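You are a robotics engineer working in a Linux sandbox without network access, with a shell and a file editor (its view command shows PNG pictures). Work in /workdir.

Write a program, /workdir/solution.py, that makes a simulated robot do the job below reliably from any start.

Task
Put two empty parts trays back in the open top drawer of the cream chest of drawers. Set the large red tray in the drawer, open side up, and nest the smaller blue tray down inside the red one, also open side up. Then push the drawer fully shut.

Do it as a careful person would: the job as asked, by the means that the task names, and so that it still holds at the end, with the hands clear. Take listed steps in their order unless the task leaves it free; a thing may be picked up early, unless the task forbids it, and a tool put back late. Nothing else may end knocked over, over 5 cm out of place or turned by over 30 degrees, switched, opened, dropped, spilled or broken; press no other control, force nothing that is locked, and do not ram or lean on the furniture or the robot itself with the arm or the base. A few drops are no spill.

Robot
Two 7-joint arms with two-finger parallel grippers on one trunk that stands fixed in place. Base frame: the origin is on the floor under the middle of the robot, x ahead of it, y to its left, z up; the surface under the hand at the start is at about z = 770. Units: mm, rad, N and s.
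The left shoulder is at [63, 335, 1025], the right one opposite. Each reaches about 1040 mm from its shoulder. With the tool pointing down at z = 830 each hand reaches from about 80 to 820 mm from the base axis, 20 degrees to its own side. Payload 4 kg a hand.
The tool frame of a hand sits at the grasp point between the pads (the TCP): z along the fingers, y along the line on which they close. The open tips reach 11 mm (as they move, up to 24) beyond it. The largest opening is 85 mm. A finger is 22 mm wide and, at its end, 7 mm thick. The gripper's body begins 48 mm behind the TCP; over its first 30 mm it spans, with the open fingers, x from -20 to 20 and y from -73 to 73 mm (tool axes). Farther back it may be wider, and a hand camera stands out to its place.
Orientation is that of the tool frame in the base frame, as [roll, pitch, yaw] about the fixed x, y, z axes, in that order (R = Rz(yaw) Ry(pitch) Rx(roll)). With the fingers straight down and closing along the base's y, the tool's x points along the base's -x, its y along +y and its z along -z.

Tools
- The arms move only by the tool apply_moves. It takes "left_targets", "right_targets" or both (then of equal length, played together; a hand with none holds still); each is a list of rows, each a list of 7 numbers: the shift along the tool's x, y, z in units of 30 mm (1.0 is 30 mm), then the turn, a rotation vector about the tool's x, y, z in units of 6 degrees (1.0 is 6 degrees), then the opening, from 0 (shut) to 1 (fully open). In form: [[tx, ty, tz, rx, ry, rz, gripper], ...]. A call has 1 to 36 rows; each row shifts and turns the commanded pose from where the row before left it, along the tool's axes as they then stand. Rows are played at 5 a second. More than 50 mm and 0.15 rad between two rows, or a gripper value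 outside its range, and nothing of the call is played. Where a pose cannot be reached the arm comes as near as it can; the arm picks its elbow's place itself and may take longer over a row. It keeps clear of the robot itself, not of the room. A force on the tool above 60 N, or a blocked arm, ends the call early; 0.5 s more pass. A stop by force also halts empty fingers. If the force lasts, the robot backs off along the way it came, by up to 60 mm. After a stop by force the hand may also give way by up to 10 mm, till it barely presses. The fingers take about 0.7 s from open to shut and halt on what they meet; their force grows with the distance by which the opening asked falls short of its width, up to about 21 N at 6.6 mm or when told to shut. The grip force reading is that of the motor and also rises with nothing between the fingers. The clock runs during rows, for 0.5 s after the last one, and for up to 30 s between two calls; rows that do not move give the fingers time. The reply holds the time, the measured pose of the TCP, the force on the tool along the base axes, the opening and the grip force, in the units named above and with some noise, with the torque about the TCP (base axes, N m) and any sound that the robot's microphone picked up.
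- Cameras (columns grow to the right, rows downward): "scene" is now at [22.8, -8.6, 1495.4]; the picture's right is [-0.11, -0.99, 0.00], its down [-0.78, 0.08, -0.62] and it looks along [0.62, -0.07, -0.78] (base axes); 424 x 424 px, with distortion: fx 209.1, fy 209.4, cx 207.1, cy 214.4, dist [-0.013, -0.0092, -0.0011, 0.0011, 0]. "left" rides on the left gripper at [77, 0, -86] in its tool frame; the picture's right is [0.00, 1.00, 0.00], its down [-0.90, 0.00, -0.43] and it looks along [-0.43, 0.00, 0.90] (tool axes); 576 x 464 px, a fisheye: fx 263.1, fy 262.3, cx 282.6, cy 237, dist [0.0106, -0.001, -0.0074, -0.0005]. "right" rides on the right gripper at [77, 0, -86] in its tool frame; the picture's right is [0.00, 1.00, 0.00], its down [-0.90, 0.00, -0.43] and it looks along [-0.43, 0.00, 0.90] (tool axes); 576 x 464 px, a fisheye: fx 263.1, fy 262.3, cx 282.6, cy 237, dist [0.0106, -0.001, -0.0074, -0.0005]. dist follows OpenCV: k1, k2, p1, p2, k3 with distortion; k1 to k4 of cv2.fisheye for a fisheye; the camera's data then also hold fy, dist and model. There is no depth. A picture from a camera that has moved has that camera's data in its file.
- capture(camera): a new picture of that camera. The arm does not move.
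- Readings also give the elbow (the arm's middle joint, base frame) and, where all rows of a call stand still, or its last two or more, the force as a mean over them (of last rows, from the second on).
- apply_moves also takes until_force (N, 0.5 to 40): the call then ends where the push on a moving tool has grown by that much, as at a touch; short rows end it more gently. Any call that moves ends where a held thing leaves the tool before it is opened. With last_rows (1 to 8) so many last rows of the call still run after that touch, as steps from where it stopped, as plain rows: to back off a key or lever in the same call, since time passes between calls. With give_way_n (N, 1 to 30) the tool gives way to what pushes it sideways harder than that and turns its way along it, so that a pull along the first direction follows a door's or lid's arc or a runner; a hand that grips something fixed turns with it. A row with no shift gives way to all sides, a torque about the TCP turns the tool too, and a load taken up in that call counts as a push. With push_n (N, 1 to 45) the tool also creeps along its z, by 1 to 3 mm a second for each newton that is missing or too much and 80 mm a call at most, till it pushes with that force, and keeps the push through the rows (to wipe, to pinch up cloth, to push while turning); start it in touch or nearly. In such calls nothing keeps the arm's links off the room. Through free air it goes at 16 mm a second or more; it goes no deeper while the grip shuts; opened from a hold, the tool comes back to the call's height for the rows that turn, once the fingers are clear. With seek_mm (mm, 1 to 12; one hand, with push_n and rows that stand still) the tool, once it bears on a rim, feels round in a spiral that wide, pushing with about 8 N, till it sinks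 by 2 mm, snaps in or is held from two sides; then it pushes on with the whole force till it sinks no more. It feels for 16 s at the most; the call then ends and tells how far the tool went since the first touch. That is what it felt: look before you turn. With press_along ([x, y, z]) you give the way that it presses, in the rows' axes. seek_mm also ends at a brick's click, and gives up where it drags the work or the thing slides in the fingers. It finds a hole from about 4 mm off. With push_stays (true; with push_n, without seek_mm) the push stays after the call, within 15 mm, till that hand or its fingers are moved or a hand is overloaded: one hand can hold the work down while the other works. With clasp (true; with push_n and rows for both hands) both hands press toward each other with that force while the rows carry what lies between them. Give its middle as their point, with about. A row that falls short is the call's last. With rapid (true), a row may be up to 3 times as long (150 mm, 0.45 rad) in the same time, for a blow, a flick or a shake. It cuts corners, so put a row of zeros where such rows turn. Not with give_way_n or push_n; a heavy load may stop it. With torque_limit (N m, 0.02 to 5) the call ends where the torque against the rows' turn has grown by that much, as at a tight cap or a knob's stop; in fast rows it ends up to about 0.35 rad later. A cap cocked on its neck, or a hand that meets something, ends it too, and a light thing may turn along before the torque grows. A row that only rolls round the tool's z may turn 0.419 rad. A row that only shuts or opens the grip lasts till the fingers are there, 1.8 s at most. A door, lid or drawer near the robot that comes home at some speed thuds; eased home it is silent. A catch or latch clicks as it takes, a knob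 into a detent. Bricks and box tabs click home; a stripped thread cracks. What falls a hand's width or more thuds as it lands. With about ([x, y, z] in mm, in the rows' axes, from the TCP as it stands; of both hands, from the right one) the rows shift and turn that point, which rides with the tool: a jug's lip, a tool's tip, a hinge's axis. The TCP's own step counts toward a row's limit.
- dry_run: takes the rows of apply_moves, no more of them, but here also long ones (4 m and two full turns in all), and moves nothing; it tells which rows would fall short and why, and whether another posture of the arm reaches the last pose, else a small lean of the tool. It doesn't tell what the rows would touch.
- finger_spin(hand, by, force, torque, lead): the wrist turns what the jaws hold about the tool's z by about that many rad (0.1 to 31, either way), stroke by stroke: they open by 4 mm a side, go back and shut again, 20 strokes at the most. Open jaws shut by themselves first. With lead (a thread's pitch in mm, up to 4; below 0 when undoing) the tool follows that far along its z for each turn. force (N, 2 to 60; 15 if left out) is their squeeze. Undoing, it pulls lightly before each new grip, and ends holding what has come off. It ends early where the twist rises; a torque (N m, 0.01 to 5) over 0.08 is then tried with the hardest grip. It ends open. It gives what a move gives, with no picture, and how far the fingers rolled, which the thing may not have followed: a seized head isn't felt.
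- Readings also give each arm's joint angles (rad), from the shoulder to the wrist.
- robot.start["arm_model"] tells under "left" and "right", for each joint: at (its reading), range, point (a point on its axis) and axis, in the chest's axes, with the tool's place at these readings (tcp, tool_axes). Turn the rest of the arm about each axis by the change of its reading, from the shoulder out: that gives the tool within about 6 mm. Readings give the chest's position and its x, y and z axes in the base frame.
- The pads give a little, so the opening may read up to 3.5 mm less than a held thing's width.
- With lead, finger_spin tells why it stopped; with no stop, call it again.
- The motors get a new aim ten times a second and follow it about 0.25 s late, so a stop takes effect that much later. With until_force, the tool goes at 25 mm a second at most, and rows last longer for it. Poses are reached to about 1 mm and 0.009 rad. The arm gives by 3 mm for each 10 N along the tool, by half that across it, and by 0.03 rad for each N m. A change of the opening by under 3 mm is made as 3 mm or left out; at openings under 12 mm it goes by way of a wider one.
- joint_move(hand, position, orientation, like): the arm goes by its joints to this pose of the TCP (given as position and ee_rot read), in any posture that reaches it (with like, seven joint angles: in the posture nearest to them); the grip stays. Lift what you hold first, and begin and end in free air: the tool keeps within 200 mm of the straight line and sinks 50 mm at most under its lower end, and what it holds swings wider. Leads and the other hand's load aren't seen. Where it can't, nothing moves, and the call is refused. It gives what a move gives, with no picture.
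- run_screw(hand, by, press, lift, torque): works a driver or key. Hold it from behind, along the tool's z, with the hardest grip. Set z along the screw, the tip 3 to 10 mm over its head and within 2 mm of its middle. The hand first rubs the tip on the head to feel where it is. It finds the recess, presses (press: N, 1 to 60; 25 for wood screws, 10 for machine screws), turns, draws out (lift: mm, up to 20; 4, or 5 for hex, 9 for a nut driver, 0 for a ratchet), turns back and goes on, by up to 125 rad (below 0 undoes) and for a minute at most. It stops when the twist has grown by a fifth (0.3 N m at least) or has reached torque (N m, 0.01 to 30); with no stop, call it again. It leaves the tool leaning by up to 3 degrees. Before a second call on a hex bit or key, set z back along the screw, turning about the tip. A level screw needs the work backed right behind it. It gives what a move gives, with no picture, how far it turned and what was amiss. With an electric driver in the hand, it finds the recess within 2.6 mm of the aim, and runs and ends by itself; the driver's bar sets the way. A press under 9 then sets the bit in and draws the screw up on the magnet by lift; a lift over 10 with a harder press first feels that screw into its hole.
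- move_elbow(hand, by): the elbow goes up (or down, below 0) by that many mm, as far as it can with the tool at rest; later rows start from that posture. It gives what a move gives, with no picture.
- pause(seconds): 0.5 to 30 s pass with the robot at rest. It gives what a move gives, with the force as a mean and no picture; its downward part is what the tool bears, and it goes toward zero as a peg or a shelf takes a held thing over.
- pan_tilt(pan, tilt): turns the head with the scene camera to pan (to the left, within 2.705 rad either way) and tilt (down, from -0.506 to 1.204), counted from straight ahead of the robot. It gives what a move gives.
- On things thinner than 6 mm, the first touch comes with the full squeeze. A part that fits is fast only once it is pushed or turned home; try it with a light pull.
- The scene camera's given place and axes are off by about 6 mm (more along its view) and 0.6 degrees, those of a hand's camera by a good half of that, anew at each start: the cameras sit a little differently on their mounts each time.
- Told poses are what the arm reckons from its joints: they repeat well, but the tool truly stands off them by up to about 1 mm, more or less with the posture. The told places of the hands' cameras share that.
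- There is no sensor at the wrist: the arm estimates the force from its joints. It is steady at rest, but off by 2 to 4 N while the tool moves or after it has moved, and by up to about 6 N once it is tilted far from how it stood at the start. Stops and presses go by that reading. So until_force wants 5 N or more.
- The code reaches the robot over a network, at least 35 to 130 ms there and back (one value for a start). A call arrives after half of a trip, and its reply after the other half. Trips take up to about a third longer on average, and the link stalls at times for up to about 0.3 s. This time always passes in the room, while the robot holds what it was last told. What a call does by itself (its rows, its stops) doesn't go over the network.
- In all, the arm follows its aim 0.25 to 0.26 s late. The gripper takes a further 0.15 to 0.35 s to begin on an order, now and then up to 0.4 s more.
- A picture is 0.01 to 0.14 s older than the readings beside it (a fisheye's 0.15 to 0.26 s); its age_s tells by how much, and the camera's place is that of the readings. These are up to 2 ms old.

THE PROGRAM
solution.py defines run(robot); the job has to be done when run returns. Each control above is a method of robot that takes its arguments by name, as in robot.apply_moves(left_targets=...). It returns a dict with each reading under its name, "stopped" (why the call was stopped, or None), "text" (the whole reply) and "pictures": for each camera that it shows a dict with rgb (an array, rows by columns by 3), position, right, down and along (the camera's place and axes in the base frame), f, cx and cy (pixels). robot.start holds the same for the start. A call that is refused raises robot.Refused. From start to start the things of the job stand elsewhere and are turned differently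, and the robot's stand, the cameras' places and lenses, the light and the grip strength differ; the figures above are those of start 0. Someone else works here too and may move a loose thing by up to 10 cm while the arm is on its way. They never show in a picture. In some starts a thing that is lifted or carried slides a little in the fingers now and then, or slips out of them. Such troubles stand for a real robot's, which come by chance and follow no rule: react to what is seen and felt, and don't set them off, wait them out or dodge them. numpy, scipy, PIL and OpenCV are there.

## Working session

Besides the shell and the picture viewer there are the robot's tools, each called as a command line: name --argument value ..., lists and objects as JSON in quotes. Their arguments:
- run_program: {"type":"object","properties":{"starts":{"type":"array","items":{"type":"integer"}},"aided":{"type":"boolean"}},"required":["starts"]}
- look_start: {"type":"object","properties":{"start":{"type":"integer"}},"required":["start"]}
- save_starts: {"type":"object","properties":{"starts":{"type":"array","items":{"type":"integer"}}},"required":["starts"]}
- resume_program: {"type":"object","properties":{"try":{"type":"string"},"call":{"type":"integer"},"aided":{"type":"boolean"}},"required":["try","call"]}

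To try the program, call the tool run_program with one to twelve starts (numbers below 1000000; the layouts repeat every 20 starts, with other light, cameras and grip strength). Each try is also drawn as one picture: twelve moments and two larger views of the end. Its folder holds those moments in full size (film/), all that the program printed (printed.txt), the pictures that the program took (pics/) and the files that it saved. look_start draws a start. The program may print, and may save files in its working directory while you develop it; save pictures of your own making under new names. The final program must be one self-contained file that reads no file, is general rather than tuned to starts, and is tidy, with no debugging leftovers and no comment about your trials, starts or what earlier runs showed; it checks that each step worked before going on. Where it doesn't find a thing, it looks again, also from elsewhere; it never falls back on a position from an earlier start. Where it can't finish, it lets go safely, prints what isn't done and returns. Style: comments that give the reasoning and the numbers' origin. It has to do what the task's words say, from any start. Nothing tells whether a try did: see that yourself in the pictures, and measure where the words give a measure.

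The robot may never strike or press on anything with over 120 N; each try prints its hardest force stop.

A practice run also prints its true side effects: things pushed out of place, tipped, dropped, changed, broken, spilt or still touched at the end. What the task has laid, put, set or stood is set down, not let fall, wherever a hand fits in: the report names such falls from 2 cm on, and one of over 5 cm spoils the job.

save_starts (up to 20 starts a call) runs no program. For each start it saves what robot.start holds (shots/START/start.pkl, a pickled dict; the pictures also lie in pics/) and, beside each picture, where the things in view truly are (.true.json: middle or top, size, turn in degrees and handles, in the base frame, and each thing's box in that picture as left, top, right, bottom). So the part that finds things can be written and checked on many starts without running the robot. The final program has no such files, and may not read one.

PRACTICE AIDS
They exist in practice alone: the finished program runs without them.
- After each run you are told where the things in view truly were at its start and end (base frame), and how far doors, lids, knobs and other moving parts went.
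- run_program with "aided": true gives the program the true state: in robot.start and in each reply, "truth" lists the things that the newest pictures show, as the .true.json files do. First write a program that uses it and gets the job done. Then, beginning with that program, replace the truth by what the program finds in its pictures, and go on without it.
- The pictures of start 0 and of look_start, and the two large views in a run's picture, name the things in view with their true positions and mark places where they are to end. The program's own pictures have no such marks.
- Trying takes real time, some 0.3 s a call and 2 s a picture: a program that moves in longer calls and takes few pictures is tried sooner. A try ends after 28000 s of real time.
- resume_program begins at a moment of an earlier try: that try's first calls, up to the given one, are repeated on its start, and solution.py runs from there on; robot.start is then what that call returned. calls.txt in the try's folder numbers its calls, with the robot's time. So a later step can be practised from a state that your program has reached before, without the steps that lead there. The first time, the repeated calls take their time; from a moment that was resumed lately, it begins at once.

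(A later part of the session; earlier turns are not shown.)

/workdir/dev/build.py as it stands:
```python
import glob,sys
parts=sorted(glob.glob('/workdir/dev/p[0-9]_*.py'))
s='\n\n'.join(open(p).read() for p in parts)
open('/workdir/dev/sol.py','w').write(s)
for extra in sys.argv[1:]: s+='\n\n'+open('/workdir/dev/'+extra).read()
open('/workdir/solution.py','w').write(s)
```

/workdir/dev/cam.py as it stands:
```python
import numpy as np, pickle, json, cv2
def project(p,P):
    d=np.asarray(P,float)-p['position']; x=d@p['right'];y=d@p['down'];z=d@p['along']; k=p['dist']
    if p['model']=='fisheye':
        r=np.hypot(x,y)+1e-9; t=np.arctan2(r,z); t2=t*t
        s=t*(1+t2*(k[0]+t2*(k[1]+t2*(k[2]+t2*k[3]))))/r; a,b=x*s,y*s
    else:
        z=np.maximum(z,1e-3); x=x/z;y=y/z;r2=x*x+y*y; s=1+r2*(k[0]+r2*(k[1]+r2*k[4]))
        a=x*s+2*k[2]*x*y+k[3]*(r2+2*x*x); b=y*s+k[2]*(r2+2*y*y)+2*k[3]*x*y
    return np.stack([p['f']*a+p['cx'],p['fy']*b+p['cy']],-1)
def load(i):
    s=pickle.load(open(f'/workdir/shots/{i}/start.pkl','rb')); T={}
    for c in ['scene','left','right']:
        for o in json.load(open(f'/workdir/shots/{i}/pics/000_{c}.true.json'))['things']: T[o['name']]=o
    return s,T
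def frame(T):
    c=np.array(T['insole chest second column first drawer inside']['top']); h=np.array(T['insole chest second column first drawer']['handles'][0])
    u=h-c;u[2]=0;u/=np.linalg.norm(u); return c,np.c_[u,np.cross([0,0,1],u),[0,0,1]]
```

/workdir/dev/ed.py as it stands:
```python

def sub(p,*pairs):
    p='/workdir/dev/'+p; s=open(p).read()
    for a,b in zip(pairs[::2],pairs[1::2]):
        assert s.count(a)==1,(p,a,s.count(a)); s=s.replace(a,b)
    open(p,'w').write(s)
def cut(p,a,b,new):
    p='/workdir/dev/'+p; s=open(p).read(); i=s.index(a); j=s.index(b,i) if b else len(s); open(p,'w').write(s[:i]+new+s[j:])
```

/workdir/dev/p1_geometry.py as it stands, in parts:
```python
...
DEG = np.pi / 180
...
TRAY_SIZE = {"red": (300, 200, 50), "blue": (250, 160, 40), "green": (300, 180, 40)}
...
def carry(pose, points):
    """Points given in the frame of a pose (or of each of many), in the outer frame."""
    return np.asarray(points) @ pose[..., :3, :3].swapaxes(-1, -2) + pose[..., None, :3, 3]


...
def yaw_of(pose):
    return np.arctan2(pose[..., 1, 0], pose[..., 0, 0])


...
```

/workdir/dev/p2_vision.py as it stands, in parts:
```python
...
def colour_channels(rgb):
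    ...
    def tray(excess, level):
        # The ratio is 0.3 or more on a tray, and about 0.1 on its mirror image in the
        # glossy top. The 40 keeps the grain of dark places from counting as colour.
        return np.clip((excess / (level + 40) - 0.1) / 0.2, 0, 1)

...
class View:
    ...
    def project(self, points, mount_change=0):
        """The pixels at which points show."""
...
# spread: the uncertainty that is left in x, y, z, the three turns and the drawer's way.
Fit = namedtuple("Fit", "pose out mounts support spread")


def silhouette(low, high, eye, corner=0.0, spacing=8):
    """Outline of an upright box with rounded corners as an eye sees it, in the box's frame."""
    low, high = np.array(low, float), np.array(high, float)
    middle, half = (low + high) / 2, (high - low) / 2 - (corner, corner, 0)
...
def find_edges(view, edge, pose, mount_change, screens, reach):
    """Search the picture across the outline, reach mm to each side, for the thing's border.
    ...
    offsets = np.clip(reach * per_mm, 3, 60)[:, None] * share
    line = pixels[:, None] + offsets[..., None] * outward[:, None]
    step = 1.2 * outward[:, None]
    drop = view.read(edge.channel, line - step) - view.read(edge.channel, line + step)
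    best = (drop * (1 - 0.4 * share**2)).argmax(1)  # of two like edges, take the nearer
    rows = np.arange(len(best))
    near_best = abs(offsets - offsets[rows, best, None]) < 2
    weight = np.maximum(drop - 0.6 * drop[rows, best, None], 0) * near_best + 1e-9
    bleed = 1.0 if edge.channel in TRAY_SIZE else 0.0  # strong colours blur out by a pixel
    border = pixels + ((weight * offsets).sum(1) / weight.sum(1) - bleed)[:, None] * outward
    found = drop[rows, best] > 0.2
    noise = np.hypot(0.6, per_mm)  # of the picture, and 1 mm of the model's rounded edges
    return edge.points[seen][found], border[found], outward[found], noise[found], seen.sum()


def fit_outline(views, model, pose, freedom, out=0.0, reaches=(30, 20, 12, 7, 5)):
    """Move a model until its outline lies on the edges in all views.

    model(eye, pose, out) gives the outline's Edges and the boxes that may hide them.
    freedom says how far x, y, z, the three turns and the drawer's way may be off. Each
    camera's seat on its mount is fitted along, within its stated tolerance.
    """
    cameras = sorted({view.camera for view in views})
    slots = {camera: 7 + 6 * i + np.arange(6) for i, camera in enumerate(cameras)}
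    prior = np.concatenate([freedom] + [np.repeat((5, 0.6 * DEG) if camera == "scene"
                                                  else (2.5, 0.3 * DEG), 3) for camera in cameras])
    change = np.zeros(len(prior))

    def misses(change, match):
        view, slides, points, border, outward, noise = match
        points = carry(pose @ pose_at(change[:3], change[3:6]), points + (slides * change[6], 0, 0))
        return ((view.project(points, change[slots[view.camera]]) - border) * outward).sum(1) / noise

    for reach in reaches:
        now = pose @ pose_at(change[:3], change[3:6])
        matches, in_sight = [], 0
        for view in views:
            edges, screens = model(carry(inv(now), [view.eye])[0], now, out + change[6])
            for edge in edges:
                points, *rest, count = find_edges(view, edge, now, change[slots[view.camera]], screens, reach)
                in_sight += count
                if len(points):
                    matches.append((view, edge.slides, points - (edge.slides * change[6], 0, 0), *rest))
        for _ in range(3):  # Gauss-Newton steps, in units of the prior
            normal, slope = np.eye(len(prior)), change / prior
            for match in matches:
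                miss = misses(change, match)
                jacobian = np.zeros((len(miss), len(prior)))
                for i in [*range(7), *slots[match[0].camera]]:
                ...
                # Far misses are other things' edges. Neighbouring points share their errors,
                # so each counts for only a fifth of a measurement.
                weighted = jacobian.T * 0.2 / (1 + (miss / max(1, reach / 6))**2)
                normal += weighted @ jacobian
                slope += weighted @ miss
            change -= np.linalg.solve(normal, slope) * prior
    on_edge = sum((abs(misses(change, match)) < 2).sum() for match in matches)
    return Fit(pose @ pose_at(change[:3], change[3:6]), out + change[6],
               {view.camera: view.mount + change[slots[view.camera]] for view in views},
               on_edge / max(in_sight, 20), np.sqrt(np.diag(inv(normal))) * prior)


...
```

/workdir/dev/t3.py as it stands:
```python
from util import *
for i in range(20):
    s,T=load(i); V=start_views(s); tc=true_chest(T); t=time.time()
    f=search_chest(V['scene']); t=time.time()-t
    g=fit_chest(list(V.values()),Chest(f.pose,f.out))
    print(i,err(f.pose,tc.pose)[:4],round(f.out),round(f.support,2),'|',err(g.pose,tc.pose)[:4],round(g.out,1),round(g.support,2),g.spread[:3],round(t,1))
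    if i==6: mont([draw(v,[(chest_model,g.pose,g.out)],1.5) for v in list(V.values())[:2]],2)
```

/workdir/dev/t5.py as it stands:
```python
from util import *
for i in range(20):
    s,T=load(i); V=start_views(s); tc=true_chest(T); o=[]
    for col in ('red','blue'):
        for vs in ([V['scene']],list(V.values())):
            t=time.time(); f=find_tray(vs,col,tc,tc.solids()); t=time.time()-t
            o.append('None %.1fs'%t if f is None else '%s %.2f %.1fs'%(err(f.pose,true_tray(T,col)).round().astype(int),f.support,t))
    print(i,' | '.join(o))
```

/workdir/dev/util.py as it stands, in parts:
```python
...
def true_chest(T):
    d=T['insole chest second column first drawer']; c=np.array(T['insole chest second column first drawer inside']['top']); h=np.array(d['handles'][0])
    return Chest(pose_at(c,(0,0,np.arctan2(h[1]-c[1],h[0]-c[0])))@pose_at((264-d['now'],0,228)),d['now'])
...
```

```bash
cd /workdir/dev && python3 build.py hook.py && python3 t5.py > /tmp/t5_old.txt; python3 - <<'E'
from ed import *
sub('p2_vision.py',
'''        return np.clip((excess / (level + 40) - 0.1) / 0.2, 0, 1)''','''        return np.clip((excess / (level + 110) - 0.08) / 0.14, 0, 1)''',
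'''        # The ratio is 0.3 or more on a tray, and about 0.1 on its mirror image in the
        # glossy top. The 40 keeps''','''        # The ratio is 0.22 or more on a tray, and about 0.08 on its mirror image in the
        # glossy top. The 110 keeps''',
'''    bleed = 1.0 if edge.channel in TRAY_SIZE else 0.0  # strong colours blur out by a pixel
''','''    bleed = 0.6 if edge.channel in TRAY_SIZE else 0.0  # pixels by which strong colours blur out
''',
'''    camera's seat on its mount is fitted along, within its stated tolerance.
''','''    camera's seat on its mount is fitted along, within its stated tolerance, and so is its
    blur, which makes a thing look larger or smaller by a part of a pixel.
''',
'''    slots = {camera: 7 + 6 * i + np.arange(6) for i, camera in enumerate(cameras)}
    prior = np.concatenate([freedom] + [np.repeat((5, 0.6 * DEG) if camera == "scene"
                                                  else (2.5, 0.3 * DEG), 3) for camera in cameras])
''','''    slots = {camera: 7 + 7 * i + np.arange(7) for i, camera in enumerate(cameras)}
    prior = np.concatenate([freedom] + [HEAD_CAMERA_PLAY if camera == "scene" else HAND_CAMERA_PLAY
                                        for camera in cameras])
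''',
'''        return ((view.project(points, change[slots[view.camera]]) - border) * outward).sum(1) / noise
''','''        *mount, blur = change[slots[view.camera]]
        return (((view.project(points, mount) - border) * outward).sum(1) + blur) / noise
''',
'''                points, *rest, count = find_edges(view, edge, now, change[slots[view.camera]], screens, reach)
''','''                mount = change[slots[view.camera][:6]]
                points, *rest, count = find_edges(view, edge, now, mount, screens, reach)
''',
'''view.mount + change[slots[view.camera]] for view in views},''','''view.mount + change[slots[view.camera][:6]] for view in views},''',
'''Fit = namedtuple("Fit", "pose out mounts support spread")
''','''Fit = namedtuple("Fit", "pose out mounts support spread")

# How far a camera's shift, turn and blur (in pixels) may differ from what is assumed.
HEAD_CAMERA_PLAY = (5, 5, 5, 0.6 * DEG, 0.6 * DEG, 0.6 * DEG, 0.7)
HAND_CAMERA_PLAY = (2.5, 2.5, 2.5, 0.3 * DEG, 0.3 * DEG, 0.3 * DEG, 0.7)
''')
E
python3 build.py hook.py; python3 t5.py > /tmp/t5_new.txt; cat /tmp/t5_old.txt; echo; cat /tmp/t5_new.txt; python3 t3.py
```

```text
0 [-17   5 -12  -1   1] 1.00 0.4s | [-13   9 -11  -1   1] 1.00 0.8s | None 0.2s | None 0.3s
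1 None 0.4s | [ -8 -12   0   2   0] 0.97 0.4s | None 0.4s | None 0.6s
2 None 0.4s | None 0.7s | None 0.3s | None 0.6s
3 None 0.4s | None 0.6s | [5 3 0 1 0] 1.00 0.2s | [4 3 0 1 0] 1.00 0.3s
4 [ 34  10 -19   1   0] 1.00 0.4s | [ 8 -5  0  1  0] 0.96 0.4s | [ 3 13  0 -2  2] 0.92 0.4s | [14  4  1  0  0] 0.95 0.4s
5 [ -6 -14   0   1   0] 1.00 0.2s | [ -6 -14   0   1   0] 1.00 0.4s | None 0.4s | None 0.7s
6 [14 22  0 -1  0] 1.00 0.2s | [14 22  0 -1  0] 1.00 0.4s | [ 5 -4  1 -1  0] 1.00 0.2s | [ 1  5  1 -1  0] 1.00 0.4s
7 None 0.4s | [ 0  6 -6 -1  3] 0.99 0.8s | [ 9  2 -1  1  0] 1.00 0.2s | [ 0 -5 -2  1  0] 1.00 0.4s
8 [-22  14   0   0   0] 1.00 0.2s | [-22  14   0   0   0] 1.00 0.3s | None 0.4s | None 0.6s
9 None 0.4s | None 0.7s | [ 1  1 -1 -1  6] 1.00 0.4s | [ 7 -1  1 -1  0] 1.00 0.4s
10 [-51  -7  -1   0   0] 1.00 0.2s | [-51  -7  -1   0   0] 1.00 0.5s | None 0.5s | None 0.7s
11 [-12 -29  -1   0   0] 1.00 0.2s | [-7 -6 -4 -3  5] 1.00 0.8s | [11  6  0 -1  0] 1.00 0.2s | [11  6  0 -1  0] 1.00 0.4s
12 [46  8 -1  0  0] 1.00 0.2s | [46  8 -1  0  0] 1.00 0.4s | [  2 -10   0   0   0] 1.00 0.2s | [-6  0 -1  0  0] 1.00 0.4s
13 [-10  -1 -10   1   2] 0.99 0.4s | [-10  -1 -10   1   2] 0.99 0.6s | None 0.2s | None 0.3s
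14 None 0.4s | None 0.6s | None 0.4s | None 0.7s
15 [-30   6  -2   2   0] 0.95 0.2s | [-30   6  -2   2   0] 0.95 0.4s | None 0.4s | [-2 12  0 -1  0] 0.95 0.4s
16 [ -7   6 -15  -1   3] 1.00 0.4s | [  1 -14   0   0   0] 1.00 0.4s | None 0.3s | None 0.7s
17 [15 18 -6  1  1] 0.99 0.4s | [ 15  14 -10   1   1] 0.99 0.6s | None 0.4s | None 0.6s
18 None 0.3s | None 0.6s | [-4 -4  0 -1  0] 1.00 0.2s | [-1 -6  0 -1  0] 1.00 0.4s
19 [-7 -8  0  1  0] 0.98 0.2s | [-7 -8  0  1  0] 0.98 0.3s | [-2  1  0  1  0] 1.00 0.2s | [-2  0 -2  1  0] 1.00 0.4s

0 [-13   4  -9   0   1] 1.00 0.4s | [-6  5 -4 -1  1] 1.00 0.8s | None 0.2s | None 0.3s
1 None 0.4s | [ -6 -11   0   1   0] 0.96 0.5s | None 0.5s | None 0.7s
2 None 0.4s | [-5  6  1 -2  5] 1.00 0.8s | None 0.3s | None 0.7s
3 None 0.4s | None 0.7s | [5 3 0 1 0] 1.00 0.2s | [5 3 0 1 0] 1.00 0.4s
4 None 0.4s | [ 7 -5  0  1  0] 0.98 0.4s | [ 3 12  3 -2  3] 0.92 0.4s | [16 13 19 -1  5] 0.82 0.9s
5 [ -7 -15   0   1   0] 1.00 0.2s | [ -7 -15   0   1   0] 1.00 0.4s | None 0.4s | None 0.7s
6 [-3  9  0 -1  0] 1.00 0.2s | [-3  9  0 -1  0] 1.00 0.4s | [ 5 -4  1 -1  0] 1.00 0.2s | [ 2  4  1 -1  0] 1.00 0.4s
7 None 0.4s | [ 3  4 -1 -1  3] 1.00 0.7s | [8 0 0 1 0] 1.00 0.2s | [ 0 -6 -1  1  0] 1.00 0.4s
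8 [-16  14   0   0   0] 1.00 0.2s | [-16  14   0   0   0] 1.00 0.4s | None 0.4s | None 0.7s
9 None 0.4s | None 0.7s | [-2  0 -2 -1  3] 1.00 0.4s | [ 8 -1  1 -1  0] 1.00 0.4s
10 [-41  -7   0   0   0] 1.00 0.2s | [-41  -7   0   0   0] 1.00 0.4s | None 0.4s | None 0.7s
11 [ -4 -19  -1   0   0] 1.00 0.2s | [ -1 -12  -1   1   0] 1.00 0.4s | [12  5  0 -1  0] 1.00 0.2s | [12  5  0 -1  0] 1.00 0.4s
12 None 0.4s | None 0.7s | [  3 -12   0   0   0] 1.00 0.2s | [-4 -3 -1  0  0] 0.98 0.4s
13 [-6 -3 -6  1  2] 0.99 0.4s | [-6 -3 -6  1  2] 0.99 0.7s | None 0.2s | None 0.3s
14 None 0.4s | None 0.7s | None 0.4s | None 0.7s
15 [-3  4 -1  2  0] 1.00 0.2s | [-3  4 -1  2  0] 1.00 0.3s | [-13   9  -1  -1   0] 1.00 0.2s | [-2 15  1  0  0] 0.98 0.4s
16 [ -3   9 -13   2   2] 0.90 0.4s | [  1 -14   0   0   0] 1.00 0.4s | None 0.3s | None 0.7s
17 None 0.4s | [10 13 -9  0  1] 0.99 0.7s | None 0.4s | None 0.7s
18 None 0.4s | None 0.6s | [-5 -2  0 -1  0] 1.00 0.2s | [-2 -5  0 -1  0] 1.00 0.4s
19 [-7 -9  0  1  0] 0.98 0.2s | [-7 -9  0  1  0] 0.98 0.4s | [-2  0  0  1  0] 1.00 0.2s | [-1  1 -1  1  0] 1.00 0.4s
0 [12.5 -6.8  1.5 -0.2] 293 0.84 | [-2.   4.1 -3.9 -0.2] 304.6 0.76 [3.2 2.3 2.7] 1.5
1 [-3.3 -6.3 -0.5  0.4] 302 0.8 | [-1.3  1.7 -5.3  0.4] 300.9 0.86 [2.5 2.2 2.3] 1.4
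2 [-8.8  2.6 -0.9 -0.7] 301 0.88 | [-4.3  1.1 -8.6 -0.2] 302.1 0.88 [2.9 2.2 2.3] 1.1
3 [ 8.3 -9.1  4.7  0.3] 300 0.77 | [-2.9  1.3 -0.1 -0.3] 302.4 0.83 [2.6 2.2 2.1] 1.3
4 [-0.   4.5 -6.1 -0.4] 293 0.82 | [ 0.1  1.5 -7.2  0. ] 302.1 0.87 [2.6 2.2 2.1] 1.1
5 [-29.   -0.9  -9.6   0.7] 322 0.89 | [-7.   0.3 -5.9 -0.1] 302.6 0.86 [3.  2.3 2.7] 1.1
6 [-3.4 -2.9 -6.7 -0. ] 304 0.95 | [-3.1 -2.9 -5.9  0. ] 303.4 0.95 [3.9 3.4 4. ] 1.2
7 [-7.4  5.6  0.1  0.5] 304 0.96 | [-0.  -1.5 -0.8 -0.1] 301.2 0.96 [3.7 3.3 4.3] 1.1
8 [-2.5 10.  -0.7 -0.1] 305 0.87 | [-1.2  1.8  0.3 -0.3] 302.7 0.84 [3.  2.1 2.4] 1.1
9 [ 5.3  1.  -1.1 -0.5] 303 0.8 | [-0.5  1.1  2.5  0.3] 302.8 0.86 [2.6 2.2 2.1] 1.1
10 [  2.  -13.7   4.5   0.3] 290 0.81 | [ 0.9  4.3 -0.8  0.1] 300.6 0.84 [2.5 2.3 2.3] 1.1
11 [  5.2 -11.5   8.    0.4] 295 0.74 | [-5.5  1.1 -3.   0.4] 302.1 0.84 [3.  2.4 2.5] 1.3
12 [ 4.9 -9.   9.7  0.2] 291 0.86 | [-0.4  2.7 -4.1 -0.2] 299.9 0.83 [2.8 2.3 2.4] 1.3
13 [  7.2 -14.    3.2  -0.1] 295 0.8 | [-1.8 -1.1 -8.5 -0. ] 301.8 0.82 [2.6 2.3 2.4] 1.1
14 [  2.5 -10.6   3.1   0.4] 298 0.77 | [-5.5 -0.2 -8.2  0.3] 302.8 0.85 [2.7 2.3 2.1] 1.1
15 [ 4.  -3.1 -4.   0.3] 290 0.81 | [-2.3  2.4 -1.9 -0.2] 302.6 0.86 [2.4 2.1 2.2] 1.1
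16 [-1.1 -6.8 -2.8  0.2] 300 0.84 | [-4.3  4.  -3.3 -0.1] 302.3 0.91 [3.  2.2 2.4] 1.1
17 [  7.9 -14.9   3.8   0.9] 297 0.81 | [ 5.1  0.9 -0.2  0. ] 300.5 0.86 [2.9 2.1 2.4] 1.0
18 [-18.8  -2.3  -8.9  -0.4] 315 0.84 | [-1.1  0.2 -5.1 -0.1] 303.1 0.85 [3.  2.1 2.4] 1.2
19 [-11.9   4.1  -5.5   0.5] 304 0.93 | [-5.7 15.6 -8.6  0.3] 304.9 0.84 [3.5 3.4 3.1] 1.1
```

```bash
cd /workdir/dev && python3 - <<'E'
from util import *
for i in range(20):
    s,T=load(i); tc=true_chest(T); o=[]
    for n,t in T.items():
        if 'centre' not in t: continue
        l=carry(inv(tc.pose),[t['centre']])[0]
        if -20<l[2]<500 and abs(l[1])<1000 and l[0]>-900 and 'drawer' not in n:
            o.append('%s(%d,%d,y%d,%s)'%(n.replace(' tray','')[:14],l[0],l[1],(t.get('yaw',0)-yaw_of(tc.pose)/DEG)%180,'x'.join('%d'%v for v in t['size']) if 'tray' not in n else ''))
    print(i,' '.join(o))
E
```

```text
0 reject(-246,-160,y16,) strap(-313,-541,y153,)
1 reject(-143,196,y75,) strap(-382,-427,y31,)
2 reject(-184,107,y100,) strap(-216,-229,y160,)
3 reject(-268,182,y98,) strap(-121,-127,y177,)
4 reject(-161,111,y124,) strap(-157,-452,y34,)
5 reject(-256,142,y131,) strap(-200,-321,y126,) passed sample(-213,542,y0,)
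6 reject(-104,-8,y89,) strap(-281,-562,y130,)
7 reject(-205,-126,y151,) strap(-144,-530,y82,)
8 reject(-291,138,y172,) strap(-341,-198,y37,)
9 reject(-275,73,y44,) strap(-145,-275,y174,)
10 reject(-197,-1,y167,) strap(-230,-368,y176,)
11 reject(-96,217,y95,) strap(-245,-504,y60,)
12 reject(-319,144,y152,) strap(-85,-474,y89,)
13 reject(-188,-86,y16,) strap(-359,-487,y50,)
14 reject(-232,-131,y86,) strap(-203,-519,y131,)
15 reject(-271,105,y159,) strap(-115,-456,y105,)
16 reject(-190,63,y55,) strap(-218,-318,y26,)
17 reject(-215,259,y119,) strap(-284,-334,y96,)
18 reject(-303,136,y1,) strap(-152,-155,y93,)
19 reject(-188,8,y81,) strap(-167,-378,y103,)
```

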